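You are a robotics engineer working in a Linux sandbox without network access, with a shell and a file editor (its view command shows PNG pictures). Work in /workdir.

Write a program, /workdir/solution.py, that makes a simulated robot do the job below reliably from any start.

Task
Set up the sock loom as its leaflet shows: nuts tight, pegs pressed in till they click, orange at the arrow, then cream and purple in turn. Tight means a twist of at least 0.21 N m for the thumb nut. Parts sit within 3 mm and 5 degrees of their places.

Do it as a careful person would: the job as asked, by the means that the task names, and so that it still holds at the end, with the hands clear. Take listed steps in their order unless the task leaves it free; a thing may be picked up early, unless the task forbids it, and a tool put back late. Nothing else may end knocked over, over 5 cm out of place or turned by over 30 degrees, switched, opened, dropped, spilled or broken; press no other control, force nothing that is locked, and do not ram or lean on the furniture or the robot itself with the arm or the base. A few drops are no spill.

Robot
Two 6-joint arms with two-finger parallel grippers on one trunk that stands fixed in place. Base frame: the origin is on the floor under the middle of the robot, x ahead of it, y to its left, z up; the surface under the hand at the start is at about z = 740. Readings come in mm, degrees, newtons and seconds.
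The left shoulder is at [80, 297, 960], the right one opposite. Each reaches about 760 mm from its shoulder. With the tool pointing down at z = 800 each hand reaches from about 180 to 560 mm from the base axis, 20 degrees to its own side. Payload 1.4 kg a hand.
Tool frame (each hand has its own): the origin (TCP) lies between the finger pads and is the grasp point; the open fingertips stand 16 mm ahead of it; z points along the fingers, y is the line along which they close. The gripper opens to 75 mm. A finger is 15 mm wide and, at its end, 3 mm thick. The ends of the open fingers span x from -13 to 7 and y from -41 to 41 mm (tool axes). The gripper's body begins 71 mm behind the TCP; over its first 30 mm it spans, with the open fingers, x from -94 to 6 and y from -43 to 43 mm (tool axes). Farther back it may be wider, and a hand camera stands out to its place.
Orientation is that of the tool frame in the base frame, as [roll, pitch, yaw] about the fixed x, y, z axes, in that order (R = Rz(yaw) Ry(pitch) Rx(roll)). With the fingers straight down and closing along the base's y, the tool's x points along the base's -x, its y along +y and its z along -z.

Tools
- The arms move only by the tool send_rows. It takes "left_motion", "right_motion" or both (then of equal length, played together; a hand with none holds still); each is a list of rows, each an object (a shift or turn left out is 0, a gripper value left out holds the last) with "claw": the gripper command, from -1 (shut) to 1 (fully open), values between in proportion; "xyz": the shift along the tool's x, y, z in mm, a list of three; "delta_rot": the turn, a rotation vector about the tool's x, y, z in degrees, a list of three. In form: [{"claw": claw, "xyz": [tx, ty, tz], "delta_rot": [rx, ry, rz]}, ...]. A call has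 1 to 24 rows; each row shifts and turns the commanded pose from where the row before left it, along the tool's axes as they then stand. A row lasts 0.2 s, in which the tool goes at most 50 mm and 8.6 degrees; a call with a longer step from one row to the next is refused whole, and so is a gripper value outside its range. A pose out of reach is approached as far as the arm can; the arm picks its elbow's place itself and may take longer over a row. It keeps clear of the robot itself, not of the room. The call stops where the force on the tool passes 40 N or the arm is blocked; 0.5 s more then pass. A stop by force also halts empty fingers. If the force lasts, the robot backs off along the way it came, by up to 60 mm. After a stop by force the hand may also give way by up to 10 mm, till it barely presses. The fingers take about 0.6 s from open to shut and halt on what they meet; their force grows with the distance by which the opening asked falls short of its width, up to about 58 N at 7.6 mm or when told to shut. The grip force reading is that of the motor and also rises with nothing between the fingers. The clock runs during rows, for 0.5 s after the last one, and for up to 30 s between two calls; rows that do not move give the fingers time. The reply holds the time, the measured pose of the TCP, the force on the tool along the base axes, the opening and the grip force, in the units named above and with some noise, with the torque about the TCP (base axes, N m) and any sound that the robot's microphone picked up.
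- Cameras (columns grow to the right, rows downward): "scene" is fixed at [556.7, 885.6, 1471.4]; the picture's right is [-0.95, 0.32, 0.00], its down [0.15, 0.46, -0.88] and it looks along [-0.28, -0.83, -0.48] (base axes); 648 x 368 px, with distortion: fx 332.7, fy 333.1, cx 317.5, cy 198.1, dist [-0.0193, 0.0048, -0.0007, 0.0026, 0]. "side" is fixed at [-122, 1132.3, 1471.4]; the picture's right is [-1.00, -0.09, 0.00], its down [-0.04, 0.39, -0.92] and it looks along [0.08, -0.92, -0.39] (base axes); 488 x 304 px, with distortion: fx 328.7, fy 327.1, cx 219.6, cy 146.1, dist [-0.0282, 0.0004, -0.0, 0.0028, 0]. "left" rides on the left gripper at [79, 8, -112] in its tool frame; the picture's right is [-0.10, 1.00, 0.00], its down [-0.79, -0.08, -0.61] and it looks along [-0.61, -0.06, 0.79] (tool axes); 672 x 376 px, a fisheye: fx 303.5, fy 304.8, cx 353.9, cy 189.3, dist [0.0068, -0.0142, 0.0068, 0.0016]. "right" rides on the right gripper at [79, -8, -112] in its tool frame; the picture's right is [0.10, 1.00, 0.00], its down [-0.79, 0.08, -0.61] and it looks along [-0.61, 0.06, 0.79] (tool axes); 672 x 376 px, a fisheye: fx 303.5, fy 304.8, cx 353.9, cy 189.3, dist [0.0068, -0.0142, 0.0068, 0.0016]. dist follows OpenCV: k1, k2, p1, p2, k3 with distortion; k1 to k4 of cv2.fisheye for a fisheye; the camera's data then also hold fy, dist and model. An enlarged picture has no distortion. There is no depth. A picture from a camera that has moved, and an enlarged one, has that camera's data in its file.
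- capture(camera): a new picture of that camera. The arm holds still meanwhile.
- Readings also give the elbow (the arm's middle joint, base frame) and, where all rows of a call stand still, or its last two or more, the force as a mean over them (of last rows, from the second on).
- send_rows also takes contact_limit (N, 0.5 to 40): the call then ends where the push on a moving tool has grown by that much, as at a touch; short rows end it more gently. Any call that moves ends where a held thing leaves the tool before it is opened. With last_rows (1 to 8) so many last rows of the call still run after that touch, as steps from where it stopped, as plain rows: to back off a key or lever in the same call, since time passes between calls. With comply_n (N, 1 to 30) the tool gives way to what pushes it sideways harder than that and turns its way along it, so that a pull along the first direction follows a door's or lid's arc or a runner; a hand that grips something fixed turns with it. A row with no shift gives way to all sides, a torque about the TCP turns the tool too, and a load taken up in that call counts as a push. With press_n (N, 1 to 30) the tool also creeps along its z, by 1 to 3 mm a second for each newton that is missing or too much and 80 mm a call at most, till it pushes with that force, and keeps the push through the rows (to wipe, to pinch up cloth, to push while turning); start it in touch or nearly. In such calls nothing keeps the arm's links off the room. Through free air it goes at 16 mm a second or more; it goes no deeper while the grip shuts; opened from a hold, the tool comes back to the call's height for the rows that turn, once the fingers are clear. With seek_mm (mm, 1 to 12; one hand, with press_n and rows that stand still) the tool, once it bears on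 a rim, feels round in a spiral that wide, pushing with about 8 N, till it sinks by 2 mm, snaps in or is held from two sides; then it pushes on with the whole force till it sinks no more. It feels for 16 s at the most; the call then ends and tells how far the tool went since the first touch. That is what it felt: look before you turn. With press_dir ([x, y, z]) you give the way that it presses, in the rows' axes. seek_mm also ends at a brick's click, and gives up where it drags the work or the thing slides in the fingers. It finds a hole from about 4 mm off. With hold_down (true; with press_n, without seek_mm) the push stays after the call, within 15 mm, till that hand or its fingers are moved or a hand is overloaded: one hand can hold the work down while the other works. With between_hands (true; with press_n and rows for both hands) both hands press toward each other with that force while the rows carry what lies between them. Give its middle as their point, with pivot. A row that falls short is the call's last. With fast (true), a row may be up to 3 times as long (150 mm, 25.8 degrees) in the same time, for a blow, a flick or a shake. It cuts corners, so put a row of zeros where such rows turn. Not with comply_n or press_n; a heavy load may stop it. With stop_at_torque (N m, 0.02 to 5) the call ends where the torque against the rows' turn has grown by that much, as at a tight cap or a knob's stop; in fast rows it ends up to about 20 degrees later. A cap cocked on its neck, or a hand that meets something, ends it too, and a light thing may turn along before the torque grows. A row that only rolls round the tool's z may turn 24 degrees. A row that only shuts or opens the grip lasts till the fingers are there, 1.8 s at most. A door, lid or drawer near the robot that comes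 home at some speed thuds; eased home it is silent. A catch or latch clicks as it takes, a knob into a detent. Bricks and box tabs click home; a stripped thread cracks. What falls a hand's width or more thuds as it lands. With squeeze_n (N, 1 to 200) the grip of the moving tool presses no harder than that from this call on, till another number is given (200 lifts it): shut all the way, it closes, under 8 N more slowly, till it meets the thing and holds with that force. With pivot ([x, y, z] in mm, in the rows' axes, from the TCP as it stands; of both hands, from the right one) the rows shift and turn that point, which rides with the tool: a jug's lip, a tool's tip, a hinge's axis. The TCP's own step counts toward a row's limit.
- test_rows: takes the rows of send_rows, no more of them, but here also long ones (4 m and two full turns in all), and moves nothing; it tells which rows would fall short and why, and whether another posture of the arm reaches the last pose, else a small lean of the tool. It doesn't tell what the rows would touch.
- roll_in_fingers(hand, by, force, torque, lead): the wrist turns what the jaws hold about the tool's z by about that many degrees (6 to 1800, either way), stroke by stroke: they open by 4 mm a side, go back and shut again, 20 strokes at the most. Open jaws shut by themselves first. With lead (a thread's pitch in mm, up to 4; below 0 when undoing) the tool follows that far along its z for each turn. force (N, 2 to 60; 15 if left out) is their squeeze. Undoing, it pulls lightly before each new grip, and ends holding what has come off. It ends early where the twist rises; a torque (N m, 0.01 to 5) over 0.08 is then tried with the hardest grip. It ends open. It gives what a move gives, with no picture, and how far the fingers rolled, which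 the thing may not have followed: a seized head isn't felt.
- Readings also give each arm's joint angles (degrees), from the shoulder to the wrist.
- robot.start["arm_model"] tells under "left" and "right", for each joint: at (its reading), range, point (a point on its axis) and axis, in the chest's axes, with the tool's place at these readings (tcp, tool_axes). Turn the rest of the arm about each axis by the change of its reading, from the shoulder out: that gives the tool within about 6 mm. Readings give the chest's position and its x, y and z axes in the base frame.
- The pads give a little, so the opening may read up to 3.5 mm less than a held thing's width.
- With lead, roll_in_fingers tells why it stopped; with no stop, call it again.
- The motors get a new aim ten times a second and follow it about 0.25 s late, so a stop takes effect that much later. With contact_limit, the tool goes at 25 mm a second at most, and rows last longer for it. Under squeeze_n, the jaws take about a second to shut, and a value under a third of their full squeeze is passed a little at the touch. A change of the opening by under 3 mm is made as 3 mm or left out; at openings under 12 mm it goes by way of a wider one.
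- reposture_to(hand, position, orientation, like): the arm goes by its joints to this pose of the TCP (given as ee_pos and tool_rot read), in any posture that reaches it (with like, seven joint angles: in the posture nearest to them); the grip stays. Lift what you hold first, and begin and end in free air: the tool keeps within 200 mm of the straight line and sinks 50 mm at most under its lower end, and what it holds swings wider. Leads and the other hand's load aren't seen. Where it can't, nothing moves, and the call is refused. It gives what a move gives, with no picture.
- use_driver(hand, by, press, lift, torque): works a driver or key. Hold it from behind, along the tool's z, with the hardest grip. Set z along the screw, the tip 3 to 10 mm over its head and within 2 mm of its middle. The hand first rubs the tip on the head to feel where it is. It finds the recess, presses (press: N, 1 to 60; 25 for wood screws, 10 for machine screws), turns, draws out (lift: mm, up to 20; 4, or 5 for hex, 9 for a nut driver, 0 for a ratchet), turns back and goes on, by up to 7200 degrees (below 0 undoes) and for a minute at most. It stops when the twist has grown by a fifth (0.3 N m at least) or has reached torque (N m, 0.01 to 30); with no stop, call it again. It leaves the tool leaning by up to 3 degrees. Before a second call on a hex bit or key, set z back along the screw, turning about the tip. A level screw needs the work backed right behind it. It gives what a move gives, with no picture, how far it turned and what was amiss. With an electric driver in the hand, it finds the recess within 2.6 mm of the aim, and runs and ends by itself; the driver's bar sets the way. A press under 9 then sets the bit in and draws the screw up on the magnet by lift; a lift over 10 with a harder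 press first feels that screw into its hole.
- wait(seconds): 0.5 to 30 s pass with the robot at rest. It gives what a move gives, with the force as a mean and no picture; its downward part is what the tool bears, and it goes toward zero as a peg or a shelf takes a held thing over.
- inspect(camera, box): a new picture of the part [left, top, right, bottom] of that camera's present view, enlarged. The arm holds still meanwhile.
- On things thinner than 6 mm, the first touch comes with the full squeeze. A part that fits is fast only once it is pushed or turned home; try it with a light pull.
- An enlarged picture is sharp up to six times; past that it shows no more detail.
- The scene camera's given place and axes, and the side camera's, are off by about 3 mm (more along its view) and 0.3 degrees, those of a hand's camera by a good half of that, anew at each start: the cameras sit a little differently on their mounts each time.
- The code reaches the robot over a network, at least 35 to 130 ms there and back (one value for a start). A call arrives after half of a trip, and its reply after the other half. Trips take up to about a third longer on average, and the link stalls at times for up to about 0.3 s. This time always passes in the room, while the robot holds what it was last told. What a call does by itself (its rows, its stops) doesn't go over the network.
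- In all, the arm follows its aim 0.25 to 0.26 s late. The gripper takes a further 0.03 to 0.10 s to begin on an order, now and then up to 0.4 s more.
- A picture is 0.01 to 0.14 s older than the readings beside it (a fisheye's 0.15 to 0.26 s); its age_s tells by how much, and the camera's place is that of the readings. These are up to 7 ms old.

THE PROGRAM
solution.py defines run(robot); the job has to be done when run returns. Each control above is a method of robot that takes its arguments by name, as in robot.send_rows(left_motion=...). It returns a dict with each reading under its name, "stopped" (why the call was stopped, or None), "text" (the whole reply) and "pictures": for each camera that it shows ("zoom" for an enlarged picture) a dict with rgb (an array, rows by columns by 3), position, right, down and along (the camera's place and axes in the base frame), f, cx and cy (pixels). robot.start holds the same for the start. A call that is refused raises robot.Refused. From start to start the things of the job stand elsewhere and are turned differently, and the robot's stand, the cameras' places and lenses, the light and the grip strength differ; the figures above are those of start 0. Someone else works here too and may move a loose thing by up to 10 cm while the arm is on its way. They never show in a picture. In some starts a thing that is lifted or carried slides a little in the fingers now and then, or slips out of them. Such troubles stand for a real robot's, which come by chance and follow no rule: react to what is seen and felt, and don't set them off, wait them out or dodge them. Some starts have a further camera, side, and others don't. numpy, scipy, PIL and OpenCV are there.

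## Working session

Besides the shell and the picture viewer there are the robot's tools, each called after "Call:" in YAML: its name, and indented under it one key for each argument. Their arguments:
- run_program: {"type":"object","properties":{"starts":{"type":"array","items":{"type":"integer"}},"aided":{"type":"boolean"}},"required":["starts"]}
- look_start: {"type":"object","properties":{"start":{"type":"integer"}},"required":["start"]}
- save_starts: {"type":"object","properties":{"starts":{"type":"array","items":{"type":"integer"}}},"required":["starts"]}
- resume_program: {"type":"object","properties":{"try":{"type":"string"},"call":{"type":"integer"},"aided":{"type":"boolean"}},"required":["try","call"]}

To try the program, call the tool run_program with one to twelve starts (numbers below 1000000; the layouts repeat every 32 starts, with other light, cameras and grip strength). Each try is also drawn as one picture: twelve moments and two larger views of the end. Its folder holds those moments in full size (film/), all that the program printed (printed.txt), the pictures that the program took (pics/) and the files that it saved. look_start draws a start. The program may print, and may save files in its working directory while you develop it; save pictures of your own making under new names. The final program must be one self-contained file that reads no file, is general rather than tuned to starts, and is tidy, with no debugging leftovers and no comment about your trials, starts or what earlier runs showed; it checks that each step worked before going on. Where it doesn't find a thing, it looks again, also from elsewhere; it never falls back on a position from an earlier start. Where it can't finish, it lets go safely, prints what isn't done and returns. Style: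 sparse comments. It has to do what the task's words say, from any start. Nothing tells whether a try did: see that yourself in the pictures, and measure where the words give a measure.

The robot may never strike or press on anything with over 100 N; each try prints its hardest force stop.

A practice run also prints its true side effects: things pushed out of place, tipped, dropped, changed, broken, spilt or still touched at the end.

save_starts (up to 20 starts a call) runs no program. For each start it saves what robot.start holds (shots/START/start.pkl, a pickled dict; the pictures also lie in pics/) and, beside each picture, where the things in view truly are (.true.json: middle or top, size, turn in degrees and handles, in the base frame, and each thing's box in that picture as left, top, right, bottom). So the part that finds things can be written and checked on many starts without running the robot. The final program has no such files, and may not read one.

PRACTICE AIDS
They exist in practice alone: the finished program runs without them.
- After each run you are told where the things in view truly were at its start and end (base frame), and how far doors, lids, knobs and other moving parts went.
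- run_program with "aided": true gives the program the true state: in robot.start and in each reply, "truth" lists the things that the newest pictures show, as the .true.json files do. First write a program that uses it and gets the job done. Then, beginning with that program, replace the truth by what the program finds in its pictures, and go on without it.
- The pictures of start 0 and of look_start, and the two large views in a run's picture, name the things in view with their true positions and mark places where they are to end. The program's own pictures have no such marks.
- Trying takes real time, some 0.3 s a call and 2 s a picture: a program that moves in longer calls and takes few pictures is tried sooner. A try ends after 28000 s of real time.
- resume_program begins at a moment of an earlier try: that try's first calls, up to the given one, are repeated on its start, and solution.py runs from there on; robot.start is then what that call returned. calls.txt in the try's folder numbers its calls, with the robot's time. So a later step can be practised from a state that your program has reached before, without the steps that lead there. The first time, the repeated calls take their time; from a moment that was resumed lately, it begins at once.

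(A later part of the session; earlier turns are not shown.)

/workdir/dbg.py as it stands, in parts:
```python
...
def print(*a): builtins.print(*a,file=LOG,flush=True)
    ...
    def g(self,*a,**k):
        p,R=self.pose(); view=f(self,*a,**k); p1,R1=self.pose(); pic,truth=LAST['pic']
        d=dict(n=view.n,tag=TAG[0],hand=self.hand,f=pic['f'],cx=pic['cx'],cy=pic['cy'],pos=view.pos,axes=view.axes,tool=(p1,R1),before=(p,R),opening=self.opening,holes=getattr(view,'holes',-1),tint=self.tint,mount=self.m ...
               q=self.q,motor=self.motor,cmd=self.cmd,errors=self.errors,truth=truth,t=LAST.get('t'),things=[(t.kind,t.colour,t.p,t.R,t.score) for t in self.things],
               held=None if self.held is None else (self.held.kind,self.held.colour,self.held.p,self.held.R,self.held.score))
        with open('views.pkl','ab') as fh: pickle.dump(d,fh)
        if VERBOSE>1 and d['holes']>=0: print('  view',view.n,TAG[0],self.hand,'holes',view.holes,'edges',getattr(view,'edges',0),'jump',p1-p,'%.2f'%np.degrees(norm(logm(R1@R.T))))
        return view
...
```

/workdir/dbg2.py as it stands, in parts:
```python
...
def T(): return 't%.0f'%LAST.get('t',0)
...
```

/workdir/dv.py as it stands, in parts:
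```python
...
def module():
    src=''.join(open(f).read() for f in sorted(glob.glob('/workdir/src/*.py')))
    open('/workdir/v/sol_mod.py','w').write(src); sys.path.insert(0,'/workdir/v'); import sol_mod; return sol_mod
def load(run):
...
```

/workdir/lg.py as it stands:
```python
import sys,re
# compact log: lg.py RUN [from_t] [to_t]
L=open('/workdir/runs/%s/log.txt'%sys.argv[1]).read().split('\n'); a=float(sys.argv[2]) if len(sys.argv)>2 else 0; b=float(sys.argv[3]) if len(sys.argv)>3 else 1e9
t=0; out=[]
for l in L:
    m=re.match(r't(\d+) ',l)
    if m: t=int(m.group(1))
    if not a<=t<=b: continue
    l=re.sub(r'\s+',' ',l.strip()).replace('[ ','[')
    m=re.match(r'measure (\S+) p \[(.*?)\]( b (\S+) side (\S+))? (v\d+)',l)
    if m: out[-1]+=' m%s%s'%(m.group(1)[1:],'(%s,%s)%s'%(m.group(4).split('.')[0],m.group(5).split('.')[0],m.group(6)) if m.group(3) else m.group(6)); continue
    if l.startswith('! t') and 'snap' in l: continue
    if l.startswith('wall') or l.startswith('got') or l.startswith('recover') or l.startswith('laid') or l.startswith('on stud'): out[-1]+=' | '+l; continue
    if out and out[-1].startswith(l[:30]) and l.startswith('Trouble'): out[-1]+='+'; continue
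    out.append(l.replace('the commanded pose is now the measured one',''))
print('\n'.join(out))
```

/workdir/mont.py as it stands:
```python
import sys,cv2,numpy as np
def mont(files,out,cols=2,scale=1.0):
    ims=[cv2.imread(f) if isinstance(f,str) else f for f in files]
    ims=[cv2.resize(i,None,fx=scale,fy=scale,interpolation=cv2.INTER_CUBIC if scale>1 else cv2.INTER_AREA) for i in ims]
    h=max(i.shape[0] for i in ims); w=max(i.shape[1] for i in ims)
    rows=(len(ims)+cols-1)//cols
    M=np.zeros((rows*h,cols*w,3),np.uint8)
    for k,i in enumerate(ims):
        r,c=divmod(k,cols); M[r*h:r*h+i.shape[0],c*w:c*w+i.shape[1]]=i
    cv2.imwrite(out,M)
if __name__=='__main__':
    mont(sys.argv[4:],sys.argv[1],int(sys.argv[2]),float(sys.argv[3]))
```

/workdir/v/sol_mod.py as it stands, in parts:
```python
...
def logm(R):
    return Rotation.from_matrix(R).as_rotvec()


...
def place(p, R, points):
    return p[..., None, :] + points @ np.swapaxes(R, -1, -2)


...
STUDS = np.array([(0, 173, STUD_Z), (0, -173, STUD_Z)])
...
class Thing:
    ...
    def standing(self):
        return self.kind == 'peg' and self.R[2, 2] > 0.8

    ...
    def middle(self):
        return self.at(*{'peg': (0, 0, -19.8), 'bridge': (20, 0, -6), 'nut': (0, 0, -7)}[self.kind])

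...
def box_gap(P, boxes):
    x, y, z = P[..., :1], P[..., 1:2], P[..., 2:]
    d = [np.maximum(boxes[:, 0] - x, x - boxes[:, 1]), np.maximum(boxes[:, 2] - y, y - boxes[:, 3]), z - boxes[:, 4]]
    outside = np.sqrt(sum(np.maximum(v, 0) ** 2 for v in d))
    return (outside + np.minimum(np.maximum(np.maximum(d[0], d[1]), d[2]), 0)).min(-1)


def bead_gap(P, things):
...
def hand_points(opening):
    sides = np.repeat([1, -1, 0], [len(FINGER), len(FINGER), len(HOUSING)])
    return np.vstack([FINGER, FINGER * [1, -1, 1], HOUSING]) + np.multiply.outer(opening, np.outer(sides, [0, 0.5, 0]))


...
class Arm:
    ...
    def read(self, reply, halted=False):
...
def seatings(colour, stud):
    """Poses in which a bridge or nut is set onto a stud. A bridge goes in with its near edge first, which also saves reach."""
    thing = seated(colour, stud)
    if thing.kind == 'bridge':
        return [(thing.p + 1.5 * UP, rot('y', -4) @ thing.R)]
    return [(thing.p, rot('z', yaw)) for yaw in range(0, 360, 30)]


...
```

```bash
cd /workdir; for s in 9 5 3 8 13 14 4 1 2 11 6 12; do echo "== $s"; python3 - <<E
import re
L=open('runs/031_start$s/log.txt').read().split('\n')
out=[]
for l in L:
    l=re.sub(r'\s+',' ',l.strip())
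    if re.match(r't\d+ (PICK|CARRY)',l): w=l.split(); out.append('\n%s %s %s %s'%(w[0],w[1],w[2][0],w[3]))
    elif l.startswith('slide'): out.append('s(%s)'%l.split('->')[1].strip(' []').split()[-1])
    elif l.startswith('rails'): out.append(l)
    elif l.startswith('enter'): out.append('e' if l.endswith('miss') else 'E')
    elif l.startswith(('press','rock')): w=l.split(); out.append('%s%s:%s%s'%(w[0][0],w[2],w[4],'!' if w[5]=='SNAP' else ''))
    elif l.startswith('draws_out'): w=l.split(); out.append('D%s%s'%(w[1],w[2][0]))
    elif l.startswith('Trouble'): out.append('<'+l[9:60]+'>')
    elif l.startswith(('TIME','CRASH')): out.append(l)
print(' '.join(out)[1:])
E
done
```

```text
== 9
t98 PICK l brown <the bridge is not where it was> 
t122 PICK l brown <the bridge is not where it was> 
t143 CARRY r brown 
t192 PICK l brown <the bridge is not where it was> 
t225 PICK l brown s(-0.7) s(-10.6) rails [760.6] 
t299 CARRY r brown <the bridge is not where it was> 
t341 PICK r brown <the bridge is not to be made out in the fingers> 
t398 PICK r brown s(-14.2) rails [760.5] 
t446 PICK r brass <the thumb nut is not to be made out in the fingers> 
t520 PICK r brass s(-7.7) 
t569 PICK l brass s(-1.1) s(-0.9) s(-5.4) s(-8.8) 
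t659 PICK l purple E p20:10.8 r27:10.4 D4T E p20:10.1 r27:10.1 D4T E p20:9.5 r25:10.1 D4T E p16:9.9! D4T 
t894 PICK l purple E p20:10.7 r28:10.2 D4T e e E p20:9.6 r30:9.6 D4T E p20:10.0 r22:9.9 D4T e E p16:9.1! D4T
== 5
t104 PICK r brown s(-2.9) s(-3.2) s(-11.7) rails [760.3] 
t187 PICK l brown <the bridge is not where it was> 
t214 PICK l brown s(-1.4) s(-1.3) s(-1.7) s(-2.) s(-2.) s(-1.7) s(-1.8) s(-15.5) rails [760.2] 
t359 PICK l brass s(-9.2) 
t409 PICK r brass s(-9.1) 
t454 PICK l purple E p20:10.9 r31:11.1 D4T E p20:10.9 r31:11.2 D4T E p20:10.3 r24:10.1 D4T e E p16:9.9! D4T 
t673 PICK l purple E p20:11.5 r31:11.9 D4T E p20:11.3 r31:11.3 D4T E p20:10.1 r28:9.9 D4T E p12:9.9! D4T
== 3
t107 PICK r brown <the fingers do not get down> 
t148 PICK r brown s(-1.6) s(-1.6) s(-1.6) s(-2.1) s(-12.3) rails [759.0] 
t349 PICK r brown s(-0.9) s(-1.1) s(-13.2) rails [760.4] 
t429 PICK r brass s(-1.6) s(-1.8) s(-1.6) s(-9.8) 
t520 PICK r brass <the thumb nut is not where it was> 
t542 PICK r brass <stopped in row 5 (right hand): the held thing left > 
t590 PICK r brass <the thumb nut is not to be made out in the fingers> 
t669 PICK r brass <the thumb nut is not to be made out in the fingers> 
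t738 PICK r brass <the thumb nut is not to be made out in the fingers> 
t814 PICK r brass s(-5.1) s(-0.1) s(-1.) s(-4.9) s(-7.7) 
t928 PICK r purple E p20:11.4 r31:11.5 D4T E p20:11.2 r31:11.7 D4T E p20:10.1 r31:10.2 D4T e E p16:10.1! D4T 
t1135 PICK r purple e e e e E p20:2.1 D4T E p20:1.5 D4T e E p20:2.1 D4T TIME UP
== 8
t115 PICK r brown s(-2.1) s(-2.1) s(-2.2) s(-2.2) s(-2.4) s(-2.1) s(-3.) s(-12.5) rails [758.4] 
t266 PICK l brown s(-1.1) s(-1.5) s(-1.6) s(-2.6) s(-12.5) rails [760.3] 
t368 PICK l brass s(-8.8) 
t415 PICK r brass <the fingers did not shut on the thumb nut> 
t454 PICK r brass s(-8.6) 
t503 PICK l purple e E p20:10.1 r26:10.4 D4T E p20:10.2 r26:10.3 D4T E p20:10.4 r26:10.7 D4T E p16:9.9! D4T 
t717 PICK l purple E p20:10.2 r28:10.3 D4T E p20:9.7 r30:10.0 D4T e e e E p18:9.0 r17:9.3 D4T E p17:8.1! D4F D6T <the pose is out of reach>
== 13
t118 PICK r brown <the bridge is not where it was> 
t154 PICK r brown s(-1.9) s(-2.) s(-1.6) s(-2.4) s(-12.4) rails [759.2] 
t260 PICK r brown s(-13.2) rails [759.6] 
t315 PICK r brass <the thumb nut is not to be made out in the fingers> 
t396 PICK r brass s(-8.3) 
t441 PICK l brass <the thumb nut is not to be made out in the fingers> 
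t526 PICK l brass s(-1.4) s(-1.1) s(-9.3) 
t593 PICK l purple E p20:11.0 r31:10.8 D4T E p20:10.7 r31:11.1 D4T E p20:9.9 r24:9.8 D4T E p16:9.6! D4T 
t840 PICK l purple E p20:10.7 r31:11.1 D4T E p20:10.6 r31:11.0 D4T E p20:10.3 r23:10.5 D4T E p16:9.3! D4T
== 14
t121 PICK r brown s(-1.7) s(-1.5) s(-11.5) rails [760.4] 
t198 PICK l brown s(-1.3) s(-1.5) s(-13.1) rails [760.7] 
t271 PICK l brass s(-7.8) 
t314 PICK r brass s(-0.9) s(-0.9) s(-0.8) s(-1.9) s(-1.8) s(-2.) s(-9.6) 
t438 PICK l purple E p20:10.8 r31:11.1 D4T E p20:9.9 r31:10.0 D4T E p20:9.7 r20:10.7 D4T E p16:9.4! D4T 
t651 PICK l purple E p20:11.2 r31:13.1 D4T e E p20:10.1 r31:10.4 D4T E p20:9.8 r21:9.8 D4T E p16:9.7! D4T
== 4
t98 PICK r brown s(-1.3) s(-1.1) s(-1.5) s(-1.7) s(-1.8) s(-2.1) s(-9.1) rails [766.9, 760.3] 
t238 PICK r brown <the bridge is not to be made out in the fingers> 
t289 PICK r brown s(-1.) s(-1.1) s(-13.2) rails [760.3] 
t366 PICK r brass s(-1.1) s(-1.) s(-8.9) 
t447 PICK r brass s(-9.5) 
t492 PICK r purple <the fingers do not get down> 
t534 PICK l purple E p20:10.0 r31:10.7 D4T E p20:9.6 r30:9.9 D4T E p20:10.2 r21:10.1 D4T E p12:9.5! D4T 
t738 PICK r purple e E p20:10.6 r31:10.9 D4T E p20:11.8 r31:11.9 D4T E p20:10.5 r31:10.4 D4T E p16:10.1! D4T
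== 1
t90 PICK r brown s(-1.8) s(-1.6) s(-8.9) rails [759.9] 
t170 CARRY l brown <the pose is out of reach> 
t194 CARRY l brown <the fingers did not shut on the bridge> 
t228 PICK l brown s(-1.4) s(-1.2) s(-11.5) rails [766.0, 765.2, 765.8, 764.8] 
t332 PICK l brass s(3.1) s(2.9) s(2.8) s(2.9) s(2.6) s(2.8) s(2.5) s(2.3) s(2.2) s(2.3) s(2.3) s(2.) s(1.8) s(2.) s(1.9) s(1.9) s(1.8) s(1.5) s(1.8) s(2.) s(1.9) s(1.7) s(1.5) s(1.9) <the nut does not go onto the stud> 
t714 PICK l brass s(2.) s(2.2) s(1.9) s(1.9) s(1.8) s(1.6) s(1.6) s(1.4) s(1.2) s(1.8) s(1.7) s(1.7) s(1.1) s(1.1) s(1.1) s(1.6) s(1.4) s(1.6) s(1.1) s(1.2) s(0.9) s(1.) s(1.) s(0.8) <the nut does not go onto the stud> 
t1075 PICK l brass s(2.4) s(2.3) s(2.3) s(1.9) s(2.) s(2.) s(1.6) s(1.7) s(1.7) s(1.6) s(1.5) s(2.) s(0.4) s(0.6) s(0.7) s(0.4) s(0.9) s(0.7) TIME UP
== 2
t99 PICK r brown s(-1.1) s(-1.1) s(-11.4) rails [760.6] 
t180 PICK l brown <the fingers do not get down> 
t227 CARRY l brown 
t276 PICK l brown s(-1.5) s(-1.5) s(-12.1) rails [760.2] 
t357 PICK l brass s(-1.) s(-1.1) s(-9.1) 
t430 PICK r brass <stopped in row 5 (right hand): the held thing left > 
t479 PICK r brass s(-8.5) 
t525 PICK l purple E p20:10.8 r31:11.0 D4T E p20:10.6 r31:10.8 D4T E p20:10.4 r30:10.4 D4T e E p16:10.0! D4T 
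t749 PICK l purple E p20:11.0 r31:11.0 D4T E p20:11.0 r31:11.1 D4T E p20:10.4 r31:10.3 D4T E p16:10.4! D4T
== 11
t96 PICK l brown s(-1.4) s(-9.9) rails [760.6] 
t162 PICK r brown s(-2.) s(-2.1) s(-9.6) rails [759.2] 
t238 PICK r brass s(-8.4) 
t283 PICK r brass s(-0.5) s(-0.3) s(-8.6) 
t355 PICK l purple e E p20:11.5 r31:12.0 D4T E p20:11.0 r31:11.0 D4T E p20:10.1 r31:10.1 D4T E p12:9.9! D4T 
t590 PICK l purple E p20:0.8 D4T E p20:11.1 r31:11.1 D4T E p20:9.8 r31:10.2 D4T E p20:7.9 r22:8.4 D4T E p16:9.4! D4T
== 6
t97 PICK r brown s(-2.7) s(-2.2) s(-2.3) s(-2.3) s(-2.) s(-2.2) s(-2.4) s(-2.) s(-2.2) s(-1.8) s(-8.8) rails [759.9] 
t278 PICK r brown s(-1.5) s(-9.3) rails [768.0, 760.0] 
t357 PICK r brass s(-0.9) s(-0.8) s(-7.6) 
t433 PICK r brass s(-5.5) s(-1.3) s(-5.8) s(-9.8) 
t518 PICK l purple E p20:11.1 r31:11.4 D4T E p20:11.1 r31:11.3 D4T E p20:10.6 r31:11.0 D4T E p12:10.3! D4T 
t726 PICK l purple e e e E p20:4.0 r31:4.2 D4T e e e e e e e e e e e e e e <the peg does not go in> 
t1119 PICK l purple e e e e e e e e TIME UP
== 12
t104 CARRY r purple 
t156 PICK r brown s(-1.4) s(-11.4) rails [760.1] 
t220 PICK r brown s(-11.) rails [759.2] 
t277 PICK r brass s(-1.3) s(-1.4) s(-8.3) 
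t348 PICK r brass s(-0.4) s(-0.6) s(-0.6) s(-0.6) s(-8.) 
t448 PICK r purple E p20:11.3 r31:11.5 D4T e E p20:10.5 r31:10.6 D4T E p20:10.3 r31:10.2 D4T E p12:10.5! D4T 
t673 PICK r purple E p20:1.5 D4T E p20:12.6 r31:13.1 D4T e e E p20:9.1 r31:16.8 D4T E p20:11.1 r31:11.2 D4T E p20:10.7 r31:10.7 D4T e E p12:10.8! D4T
```

```bash
cd /workdir
python3 lg.py 031_start1 0 345 | cut -c1-300 | head -24; echo; grep -A12 "def comes_free" old/src_ctx9a/e_arm.py; for s in 3 9 13; do echo == $s; python3 lg.py 031_start$s 0 900 | grep -v "^slide\|^enter\|^press\|^rock\|^draws\|^swipe" | cut -c1-280 | head -22; done
```

```text
t61 survey {'brown': 1, 'brass': 2, 'orange': 0, 'purple': 0, 'cream': 8, None: 8} v16
t90 survey {'brown': 2, 'brass': 2, 'orange': 1, 'purple': 7, 'cream': 8, None: 0} v22
t90 PICK right brown [-103.4 -190.9 756. ] h-110 e-1 s0.81 yaw 70 lean 11 side 0 open 60 w 43 cost 0.0 d0.0 v22 | got w 42.8 p [5.2 -0.5 5.2] m.97v23 m.98v25
slide -173.0 q2 111 [0. 0.] -> [-1.9 -0.7 -1.8]
slide -173.0 q2 111 [-0.6 -0.7] -> [-1.2 -0.5 -1.6]
slide -173.0 q2 112 [1.3 0.1] -> [-0.8 0.8 -8.9]
rails [759.9] | on stud yaw -89 lean 14 side 5 t170
t170 CARRY left brown [-206.9 153.7 754.1] h-91 e-2 s0.86 yaw 69 lean -12 side -7 open 60 w 43 cost 6.5 d0.0 v26
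! t182 left hand out of reach, approached as far as the arm can: row 1 (row 1: the arm would meet the robot's body; short by 6.0 mm and 1.0 degrees)
Trouble: the pose is out of reach | recover t183 [-213.2 185.3 799.8] w 51.1 v27
t194 CARRY left brown [-208.1 153.4 752.9] h-91 e-1 s0.88 yaw 69 lean -32 side -14 open 60 w 43 cost 9.7 d0.0 v29
Trouble: the fingers did not shut on the bridge | recover t213 [-207.8 155.2 770.7] w 45.6 v30
t228 PICK left brown [-212.9 149.9 755.5] h-108 e-5 s0.84 yaw -108 lean 25 side -1 open 51 w 43 cost 0.8 d0.0 v33 | got w 42.8 p [4. -0.6 10. ] replanned yaw 71 lean -25 side -14 m.84v35 m.84v36 m.94v38
slide 173.0 q2 113 [0. 0.] -> [-1.8 -1.4 -1.4]
slide 173.0 q2 112 [-0.6 -0.7] -> [-2.5 -2.9 -1.2]
slide 173.0 q2 112 [1.3 0.1] -> [-0. 0.8 -11.5]
rails [766.0, 765.2, 765.8, 764.8] | on stud yaw 94 lean -28 side -4 t332
t332 PICK left brass [-147.3 23.5 759.3] h0 e1 s0.96 yaw -120 lean 10 side 1 open 45 w 27 cost 0.0 d0.0 v39 | got w 27.0 p [-1.3 0. 5.1] m.94v40 m.95v42
slide 173.0 q2 85 [0. 0.] -> [-2.7 1.1 3.1]
slide 173.0 q2 84 [-0.6 -0.7] -> [-1.7 -0.7 2.9]
slide 173.0 q2 85 [1.3 0.1] -> [0.2 0.9 2.8] m.94v44
slide 173.0 q2 85 [-1.2 0.9] -> [-4.8 2.7 2.9]
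slide 173.0 q2 85 [0.3 -1.8] -> [-3. -1.2 2.6]
slide 173.0 q2 85 [1.1 1.7] -> [-1.8 2.9 2.8] m.93v46

    def comes_free(self):
        """Lifts the load a little and tells whether the loom, which lies loose, stayed behind."""
        before = self.look()
        P = self.tip() * [1, 1, 0] + np.stack(grid(range(-60, 61), range(-60, 61), [RAIL_Z]), -1)
        spheres = self.held.carried(*self.pose()).beads()
        beside = (norm(before.project(P)[:, None] - before.project(spheres[:, :3]), axis=2).min(1) > 11 * before.scale(self.tip()))
        self.rise(8, step=2)
        after = self.picture(WIDE)
        p, R = self.pose()
        after.pos, after.axes = p + R @ self.mount[0], R @ self.mount[1]
        P = P[beside & before.sees(P) & after.sees(P) & (box_gap(P, np.array(RAILS, float)) < 4)]
        old, new = (cv2.GaussianBlur(np.hypot(*np.gradient(np.log(view.rgb + 14).mean(2))), (0, 0), 2) for view in (before, after))
        stayed, followed = (np.abs(sample(new, view.project(P)) - sample(old, before.project(P))).sum() for view in (after, before))
== 3
t66 survey {'brown': 0, 'brass': 2, 'orange': 0, 'purple': 0, 'cream': 8, None: 8} v15
t107 survey {'brown': 1, 'brass': 2, 'orange': 1, 'purple': 7, 'cream': 8, None: 0} v22
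t107 PICK right brown [-211.5 312.5 753.5] h-86 e8 s0.78 yaw 96 lean 12 side -16 open 60 w 43 cost 0.7 d0.0 v22
Trouble: the fingers do not get down | recover t130 [-218.3 313.3 767.8] w 59.8 v23
t148 PICK right brown [-211.9 309.5 752.7] h-87 e1 s0.97 yaw 94 lean 30 side -22 open 60 w 43 cost 7.0 d0.0 v25 | got w 43.1 p [2.6 -0. 8.9] m.95v26 m.98v28
rails [759.0] | on stud yaw -92 lean 29 side 2 t269
t306 survey {'brown': 0, 'brass': 2, 'orange': 1, 'purple': 7, 'cream': 8, None: 0} v39
t349 survey {'brown': 1, 'brass': 2, 'orange': 1, 'purple': 7, 'cream': 8, None: 0} v48
t349 PICK right brown [-128.5 -182.9 756.8] h-155 e0 s0.72 yaw 25 lean 40 side 1 open 51 w 43 cost 2.5 d0.0 v48 | got w 42.5 p [-14. 1.1 19.2] m.93v49 m.95v51
rails [760.4] | on stud yaw 90 lean 40 side -5 t429
t429 PICK right brass [-98.3 -48.9 759. ] h0 e-0 s0.86 yaw -90 lean 21 side -0 open 45 w 27 cost 0.2 d0.0 v52 | got w 26.7 p [-1.4 0.1 6.5] m.94v53 m.93v55
t520 PICK right brass [-96.1 43.7 758.9] h-0 e-0 s0.80 yaw -30 lean 35 side -1 open 45 w 27 cost 1.0 d0.0 v58
Trouble: the thumb nut is not where it was | recover t524 [-101. 50.6 803.2] w 45.0 v59
t542 PICK right brass [-91.5 50.9 759.1] h0 e0 s0.86 yaw 90 lean 35 side -0 open 45 w 27 cost 1.0 d0.0 v62 | got w 27.0 p [-2.3 0.1 6.5]
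! t569 stopped in row 5 (right hand): the held thing left the tool; 
Trouble: stopped in row 5 (right hand): the held thing left the tool;  | recover t569 [-91.9 44.6 799.4] w 0.3 v63
t590 PICK right brass [-93.4 49.8 759.7] h-1 e7 s0.91 yaw 30 lean 45 side 3 open 45 w 27 cost 1.0 d0.0 v67 | got w 26.7 p [-2.8 -0.1 7. ] m.81v68 m.81v69 m.60v71 m.69v72
Trouble: the thumb nut is not to be made out in the fingers | recover t622 [-4.2 171.7 824.2] w 26.0 v73 | laid yaw 30 lean 37 side 1 [-126.9 161.6 811.9]
t669 PICK right brass [-126.2 162.1 758.9] h0 e-0 s0.98 yaw 60 lean 35 side 0 open 45 w 27 cost 1.0 d0.0 v75 | got w 26.7 p [-1.7 -0. 7.5] m.67v76 m.65v77
Trouble: the thumb nut is not to be made out in the fingers | recover t693 [-129.1 158. 799.6] w 26.4 v78 | laid yaw -40 lean 35 side 0 [-154. 167.4 807.3]
t738 PICK right brass [-152.2 161.9 759.1] h-0 e0 s0.98 yaw -30 lean 35 side -0 open 45 w 27 cost 1.0 d0.0 v80 | got w 27.3 p [-3.2 1.4 5.6] m.63v81 m.63v82
Trouble: the thumb nut is not to be made out in the fingers | recover t764 [-157.6 164.4 799.6] w 26.7 v83 | laid yaw 130 lean 35 side -1 [-145.6 132. 805.4]
== 9
t62 survey {'brown': 1, 'brass': 1, 'orange': 0, 'purple': 0, 'cream': 8, None: 8} v17
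t98 survey {'brown': 2, 'brass': 2, 'orange': 1, 'purple': 7, 'cream': 8, None: 0} v25
t98 PICK left brown [-202.6 160.4 756. ] h77 e3 s0.81 yaw -104 lean -23 side 14 open 60 w 43 cost 8.1 d0.0 v25
Trouble: the bridge is not where it was | recover t109 [-215. 135. 799.8] w 60.0 v26
t122 PICK left brown [-203.7 159.8 755.1] h77 e5 s0.76 yaw -105 lean -42 side 20 open 51 w 43 cost 10.9 d0.0 v29
Trouble: the bridge is not where it was | recover t128 [-215.8 152.2 797.4] w 50.9 v30
t143 CARRY right brown [94.5 -54.9 756.5] h87 e-0 s0.84 yaw 52 lean 49 side -8 open 51 w 43 cost 28.3 d0.0 v33 | got w 42.7 p [-9.6 -4. 18.9] replanned yaw 49 lean 47 side -1 | laid yaw -20 lean 50 side -1 [-164. -64.6 798.5]
t192 PICK left brown [-128. -82.8 757.6] h-20 e-0 s0.74 yaw -20 lean 45 side -1 open 60 w 43 cost 7.5 d0.0 v36
Trouble: the bridge is not where it was | recover t202 [-162.1 -74.2 804.3] w 58.1 v37
t225 PICK left brown [-117.6 -141. 756.2] h-14 e-1 s0.95 yaw -14 lean 49 side -0 open 60 w 43 cost 9.4 d0.0 v40 | got w 42.7 p [-6.1 -0.3 14.6] m.95v41 m.95v43
rails [760.6] | on stud yaw -89 lean 51 side 4 t299
t299 CARRY right brown [-203.6 160.6 747.3] h77 e2 s0.71 yaw 76 lean 23 side -11 open 72 w 43 cost 2.4 d0.0 v44
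Trouble: the bridge is not where it was | recover t318 [-222.7 129.9 792.5] w 71.5 v45
t341 PICK right brown [-202.6 159. 759.5] h75 e10 s0.72 yaw 72 lean 47 side -17 open 60 w 43 cost 12.4 d0.0 v48 | got w 42.5 p [10.4 0.1 0.9] m.64v49 m.69v50
Trouble: the bridge is not to be made out in the fingers | recover t372 [-213. 142.2 785.4] w 42.0 v51 | laid yaw -40 lean 35 side -0 [-135.8 -153.7 803.4]
t398 PICK right brown [-123.4 -167.8 756.2] h-40 e-0 s0.95 yaw -40 lean 35 side -0 open 60 w 43 cost 12.4 d0.0 v53 | got w 42.5 p [8.4 -0.8 1.6] m.93v54 m.95v56
rails [760.5] | on stud yaw 90 lean 36 side -4 t446
t446 PICK right brass [-157.1 -0.4 759.6] h1 e4 s0.95 yaw -14 lean 41 side -6 open 45 w 27 cost 1.0 d0.0 v57 | got w 27.1 p [-2.2 -0. 6.4] m.48v58 m.55v59
Trouble: the thumb nut is not to be made out in the fingers | recover t473 [-163.4 0.4 797.1] w 26.6 v60 | laid yaw 65 lean 40 side -1 [-124.8 -138.5 806.6]
t520 PICK right brass [-126.1 -135. 759. ] h0 e0 s0.96 yaw -45 lean 35 side 0 open 45 w 27 cost 1.0 d0.0 v62 | got w 26.9 p [-0.5 -0.3 6.8] m.66v63 m.92v64 m.68v66 m.95v67
t569 PICK left brass [-127.7 89.8 759.6] h-0 e1 s0.75 yaw -75 lean 35 side 1 open 45 w 27 cost 1.0 d0.0 v68 | got w 26.9 p [-1.6 -0.6 7.1] m.96v69 m.96v71
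t659 PICK left purple [-131.5 367.2 758.1] h-117 e-2 s0.81 yaw 63 lean -7 side -0 open 27 w 13 cost 10.2 d0.0 head v75 | got w 13.4 p [-1.6 0.7 10.8] b 85.0 side 0.0
== 13
t73 survey {'brown': 1, 'brass': 2, 'orange': 0, 'purple': 0, 'cream': 9, None: 8} v16
t118 survey {'brown': 2, 'brass': 1, 'orange': 1, 'purple': 7, 'cream': 9, None: 0} v24
t118 PICK right brown [-142.4 -172.4 756.9] h-170 e-0 s0.95 yaw 10 lean 5 side 1 open 60 w 43 cost 0.3 d0.0 v24
Trouble: the bridge is not where it was | recover t129 [-122.7 -166.5 798.4] w 60.0 v25
t154 PICK right brown [-187.5 106. 756. ] h161 e-1 s0.86 yaw -19 lean 11 side -0 open 60 w 43 cost 0.3 d0.0 v30 | got w 42.6 p [4.5 0.5 5.2] m.97v31 m.97v33
rails [759.2] | on stud yaw -90 lean 9 side 3 t260
t260 PICK right brown [-113.7 -114.8 755.2] h-168 e3 s0.87 yaw 12 lean 47 side -1 open 51 w 43 cost 8.5 d0.0 v36 | got w 42.4 p [-12.5 1.1 19.5] m.98v37 m.95v39
rails [759.6] | on stud yaw 90 lean 45 side -3 t315
t315 PICK right brass [-158. -26.5 759. ] h-0 e-0 s0.97 yaw -60 lean 20 side 0 open 45 w 27 cost 0.2 d0.0 v40 | got w 27.3 p [-1.8 -0.2 5.9] m.48v41 m.59v42
Trouble: the thumb nut is not to be made out in the fingers | recover t344 [-162. -27.1 797.9] w 26.8 v43 | laid yaw 19 lean 20 side 0 [-105.7 -55.2 815. ]
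t396 PICK right brass [-124.3 40.1 758.9] h0 e0 s0.98 yaw 0 lean 20 side -0 open 45 w 27 cost 0.2 d0.0 v45 | got w 27.3 p [-1.6 0.6 5.1] m.94v46 m.94v48
t441 PICK left brass [-102.8 -56. 759. ] h-0 e0 s0.97 yaw -45 lean 40 side 0 open 45 w 27 cost 1.5 d0.0 v49 | got w 27.1 p [-0.9 0.1 6.4] m.72v50 m.72v51 m.68v53 m.68v54
Trouble: the thumb nut is not to be made out in the fingers | recover t476 [-2.3 179.4 819.8] w 26.7 v55 | laid yaw -105 lean 35 side -1 [-125.7 139.4 808. ]
t526 PICK left brass [-128.4 137.1 759.1] h0 e-0 s0.98 yaw -120 lean 25 side 0 open 45 w 27 cost 0.6 d0.0 v57 | got w 26.9 p [-1.6 0.3 6.6] m.95v58 m.96v60
t593 PICK left purple [-160.5 206.7 758.3] h-57 e-2 s0.82 yaw -57 lean 32 side 0 open 27 w 13 cost 11.7 d0.0 head v61 | got w 13.3 p [2.3 0.3 11.7] b -55.0 side -0.0
PULLTEST 4 True
t840 PICK left purple [-179.8 300.9 758. ] h-88 e-2 s0.61 yaw 92 lean -7 side -0 open 20 w 13 cost 14.2 d0.0 head v80 | got w 13.3 p [-1.9 -1.2 10.6] b 85.0 side -0.0
PULLTEST 4 True
Not done: 1 x orange peg not fitted; 5 x purple peg not fitted; 8 x cream peg not fitted
END t1074 open {'brown': 0, 'brass': 0, 'orange': 1, 'purple': 5, 'cream': 8} tight 2 fails 3 cpu 138 MB 268
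```

```bash
cd /workdir && python3 dv.py 031_start13 3 0.8 24t 25t 26t 41t 42t 50t && cp v/a.png v/b.png && python3 dv.py 031_start9 3 0.8 25t 29t 36t 44t 49t 58t
```

```text
(no output)
```

View /workdir/v/b.png

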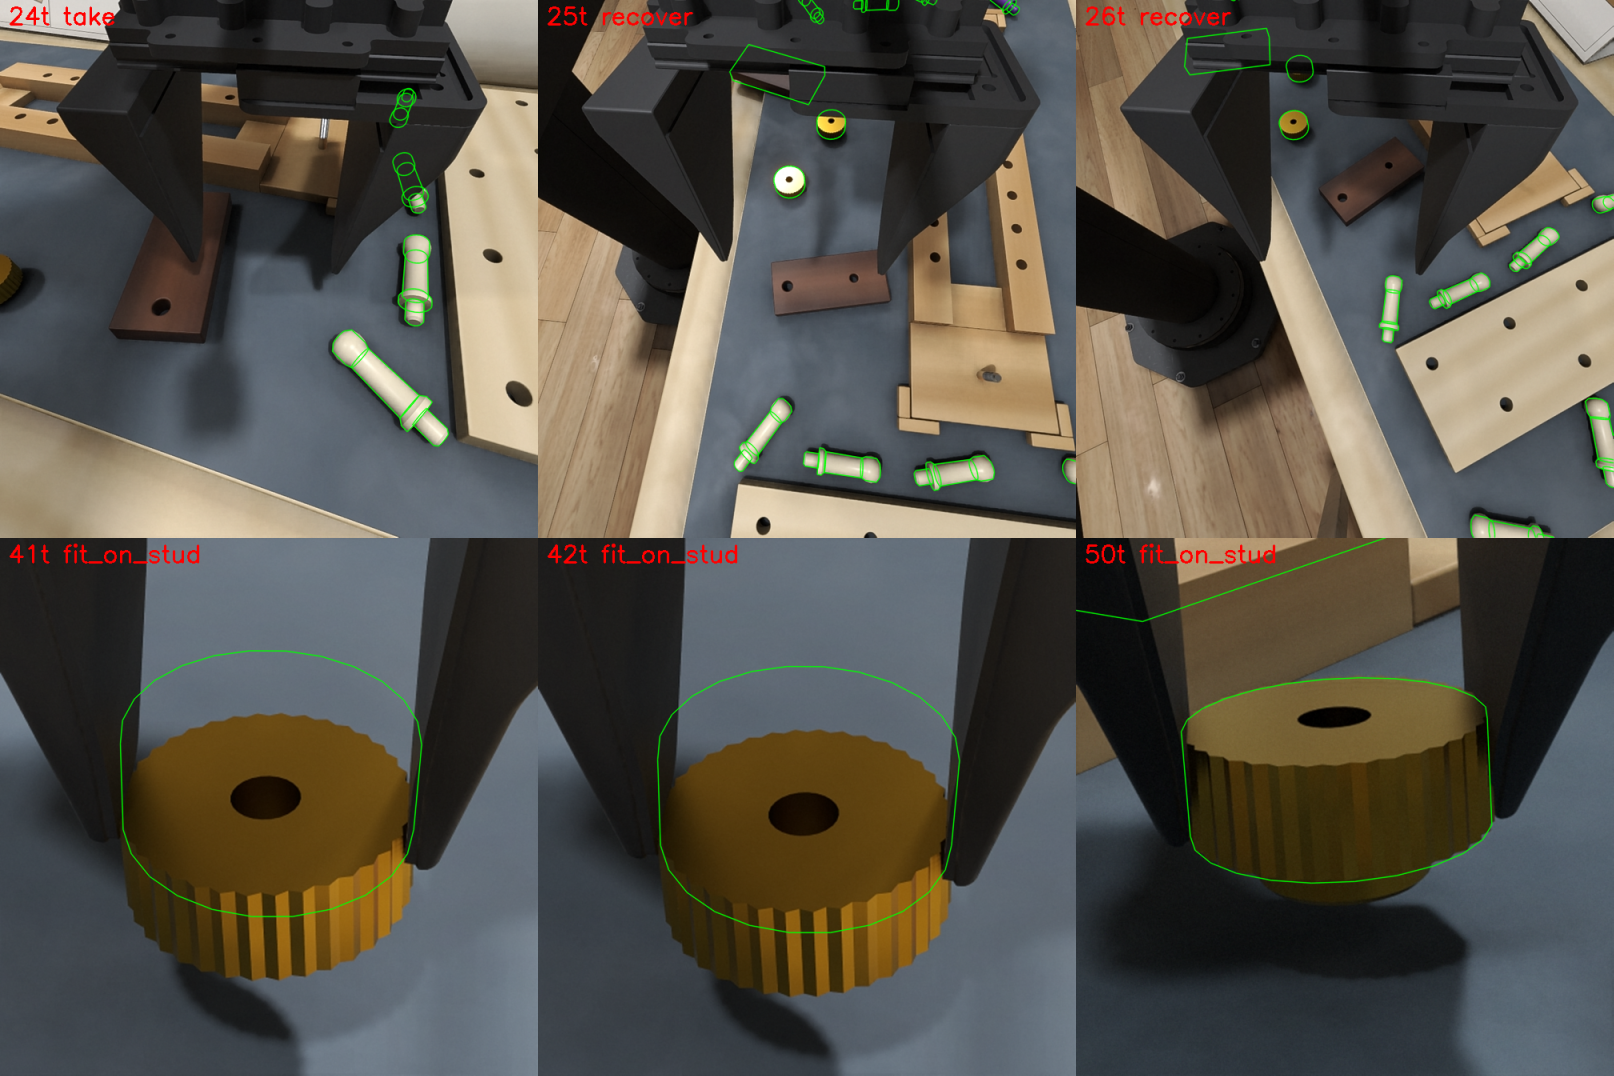

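View /workdir/v/a.png

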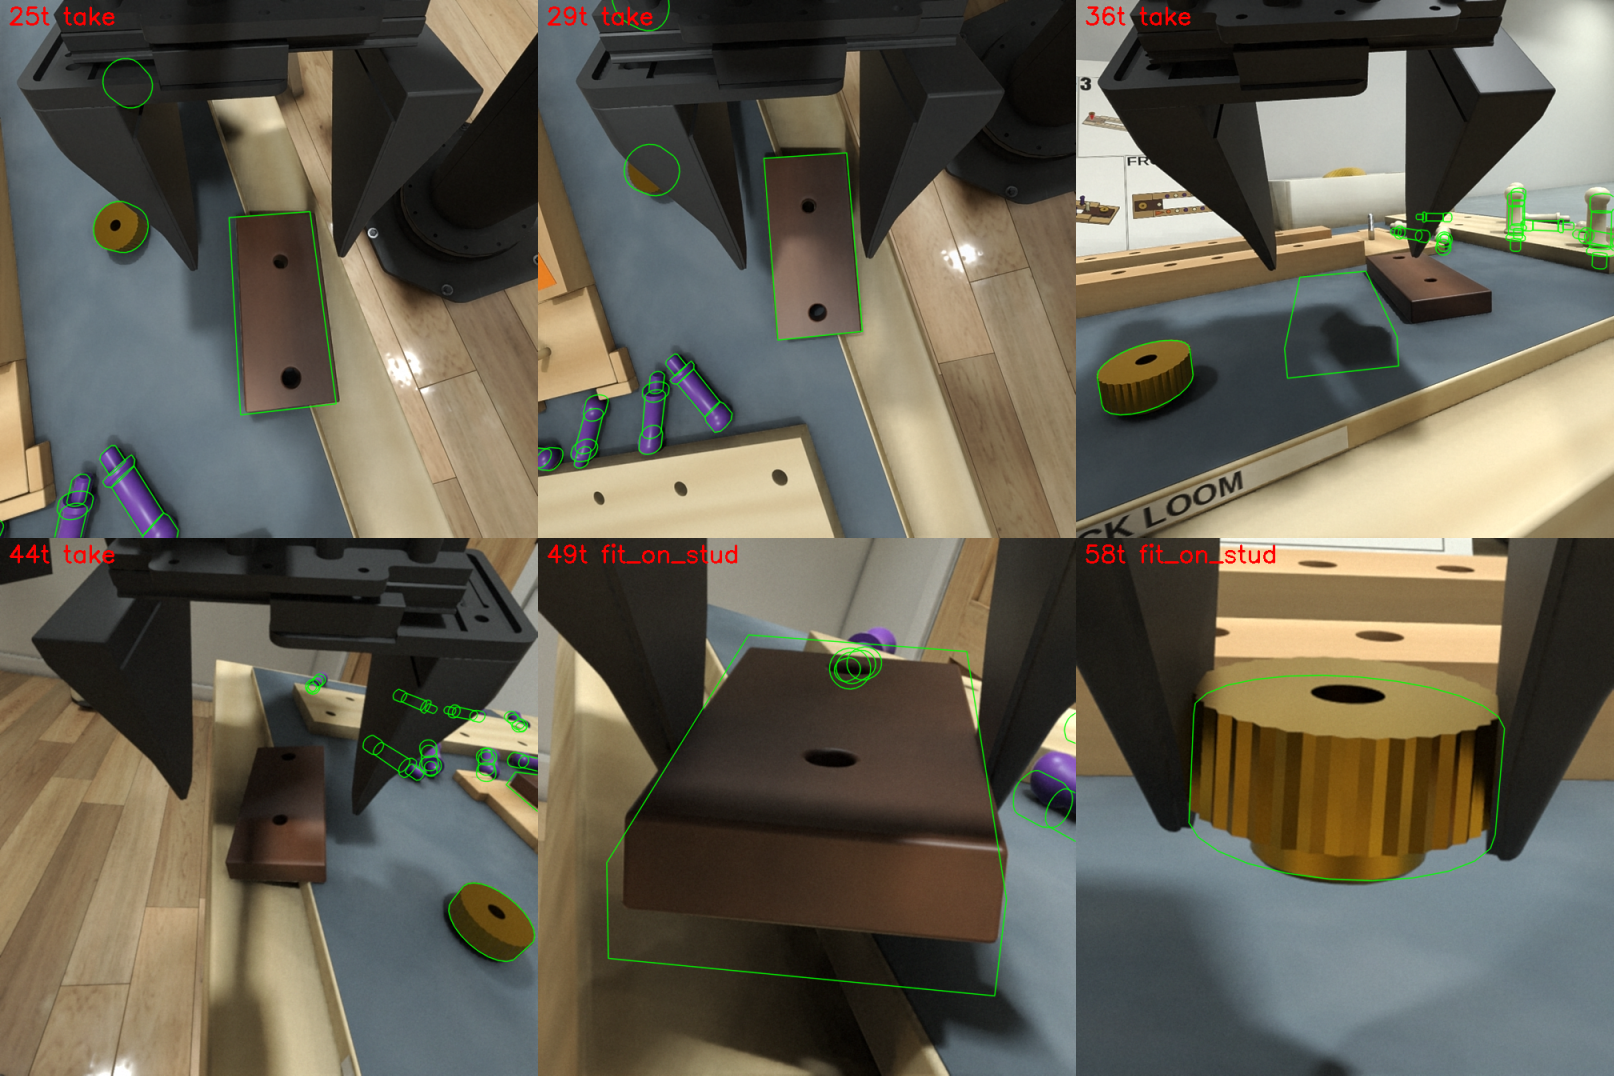

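```bash
cd /workdir && python3 dv.py 031_start1 3 0.8 33t 34t 35t 36t 37t 38t 39t 41t 43t; grep -n "t2[89][0-9]\|t3[0-3][0-9]" runs/031_start1/log.txt | head; awk '$2>=290 && $2<=334' runs/031_start1/calls.txt | cut -c1-150 | head -5; head -3 runs/031_start1/calls.txt | cut -c1-200
```

```text
28:   on stud yaw 94 lean -28 side -4 t332
29:t332 PICK left brass [-147.3   23.5  759.3] h0 e1 s0.96 yaw -120 lean 10 side 1 open 45 w 27 cost 0.0 d0.0  v39
171 291.4 s send_rows
172 292.1 s send_rows
173 293.9 s send_rows
174 295.1 s send_rows
175 296.2 s send_rows
1 0.8 s reposture_to
2 1.6 s reposture_to
3 3.7 s send_rows
```

View /workdir/v/a.png

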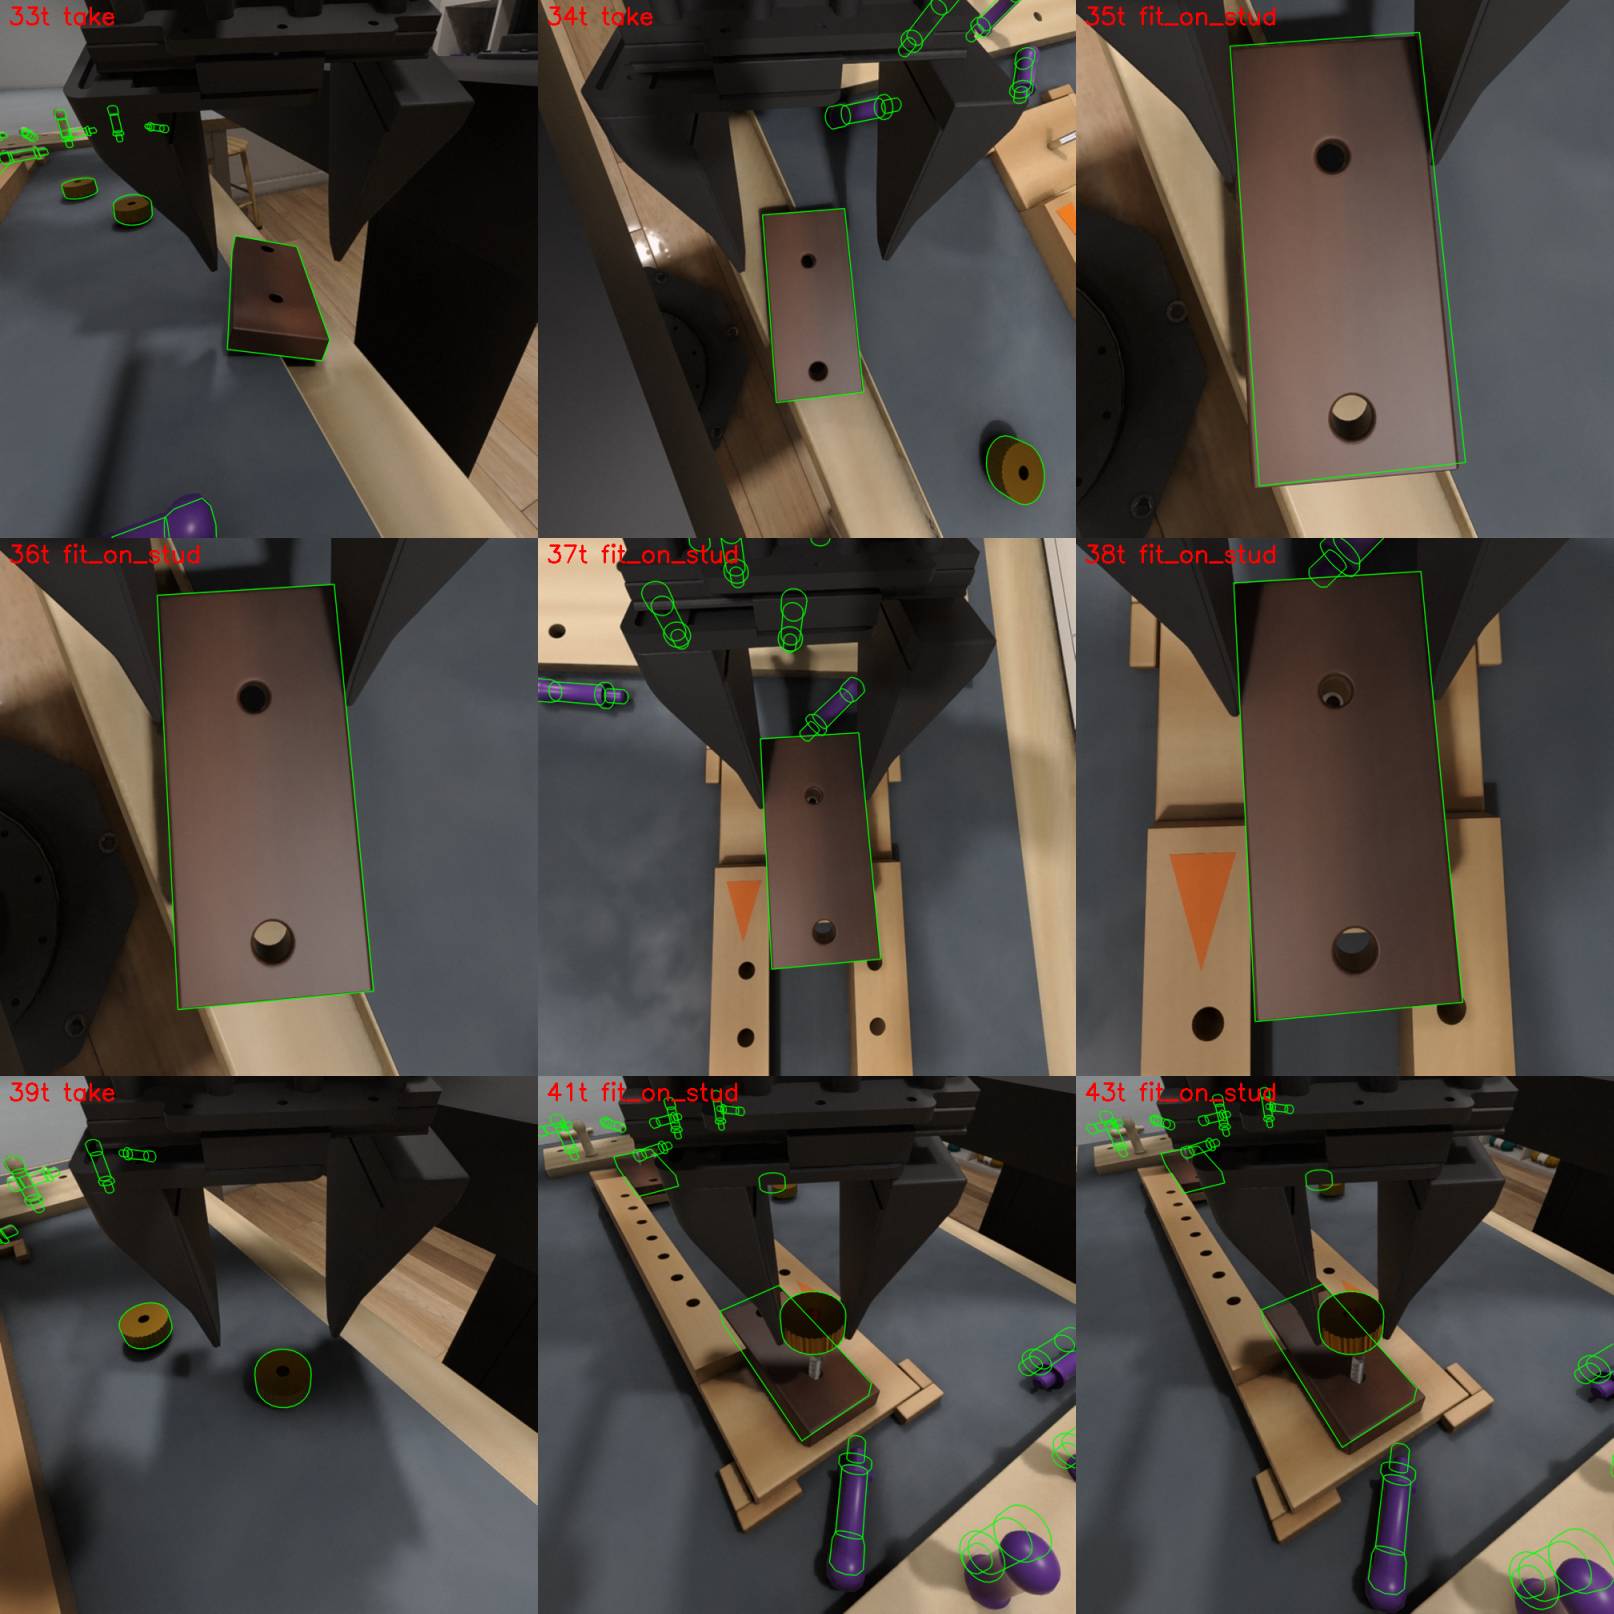

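```bash
cd /workdir && cat > t9.py <<'E'
import dv,numpy as np
np.set_printoptions(precision=1,suppress=True,linewidth=200)
S=dv.module();V=dv.load('031_start1')
for n in (35,36,37,38,39):
    d=V[n]; 
    if d['held']: k,c,p,R,s=d['held']; print(n,p,np.degrees(S.logm(R@V[35]['held'][3].T)),d['opening'],d['tool'][0])
d=V[38];k,c,p,R,s=d['held'];held=S.Thing(k,c,p,R)
things=[S.Thing(*t) for t in d['things'][:-1]]
print([(t.colour,t.standing(),t.middle()) for t in things if t.p[1]>150])
P,Q=S.seatings('brown',S.STUDS[0])[0];T=Q@R.T;tp=P-T@p
for op in (43,51):
    H=S.place(tp,T,S.hand_points(op));g=S.box_gap(H,S.GROUND);b=S.bead_gap(H,things)
    print(tp,g.min(),H[g.argmin()],b.min(),H[b.argmin()])
print(H[-24:])
E
python3 t9.py
```

```text
35 [ 4.  -0.6 10. ] [0. 0. 0.] 42.2 [-205.8  176.4  797.7]
36 [ 4.2  0.2 10.4] [0.1 1.2 1. ] 42.2 [-205.8  176.4  797.7]
37 [ 4.1  0.1 10.5] [0.1 1.5 1.1] 42.2 [ -3.4 183.2 823.3]
38 [ 4.1  0.1 10.5] [0.1 1.5 1.1] 42.2 [ -3.4 183.2 823.3]
[('purple', np.False_, array([-15.5, 398.2, 753.6])), ('purple', np.True_, array([-77., 275., 779.])), ('purple', np.True_, array([ -9., 275., 779.])), ('orange', np.True_, array([-43., 320., 779.])), ('purple', np.False_, array([-132.1,  239.2,  757.9])), ('purple', np.False_, array([-70. , 367.6, 757.9])), ('purple', np.False_, array([ 17.1, 231.6, 758.2])), ('purple', np.False_, array([ 13.6, 377.9, 758. ]))]
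[ -0.4 181.6 779.8] 1.9771383194981809 [-23.3 179.8 761. ] 9.825379041727118 [-23.5 269.2 783. ]
[ -0.4 181.6 779.8] 1.7430441900885398 [-27.3 179.7 760.7] 13.582965111215174 [-27.4 269.1 782.7]
[[ 40.1 315.3 823.7]
 [ 42.6 295.2 786.9]
 [-49.7 313.9 818.4]
 [-47.3 293.9 781.6]
 [ 38.6 224.8 872.9]
 [ 41.  204.8 836.1]
 [-51.3 223.5 867.6]
 [-48.8 203.4 830.8]
 [ 14.4 269.2 847.1]
 [ 16.6 251.1 813.8]
 [-25.6 268.6 844.7]
 [-23.3 250.5 811.4]
 [ 13.6 224.4 871.4]
 [ 15.8 206.3 838.1]
 [-26.3 223.8 869.1]
 [-24.1 205.7 835.8]
 [ 11.  178.5 927.1]
 [ 12.4 167.  906.1]
 [-28.9 177.9 924.8]
 [-27.5 166.4 903.7]
 [ 10.7 158.3 938.1]
 [ 12.1 146.8 917.1]
 [-29.2 157.7 935.8]
 [-27.8 146.2 914.7]]
```

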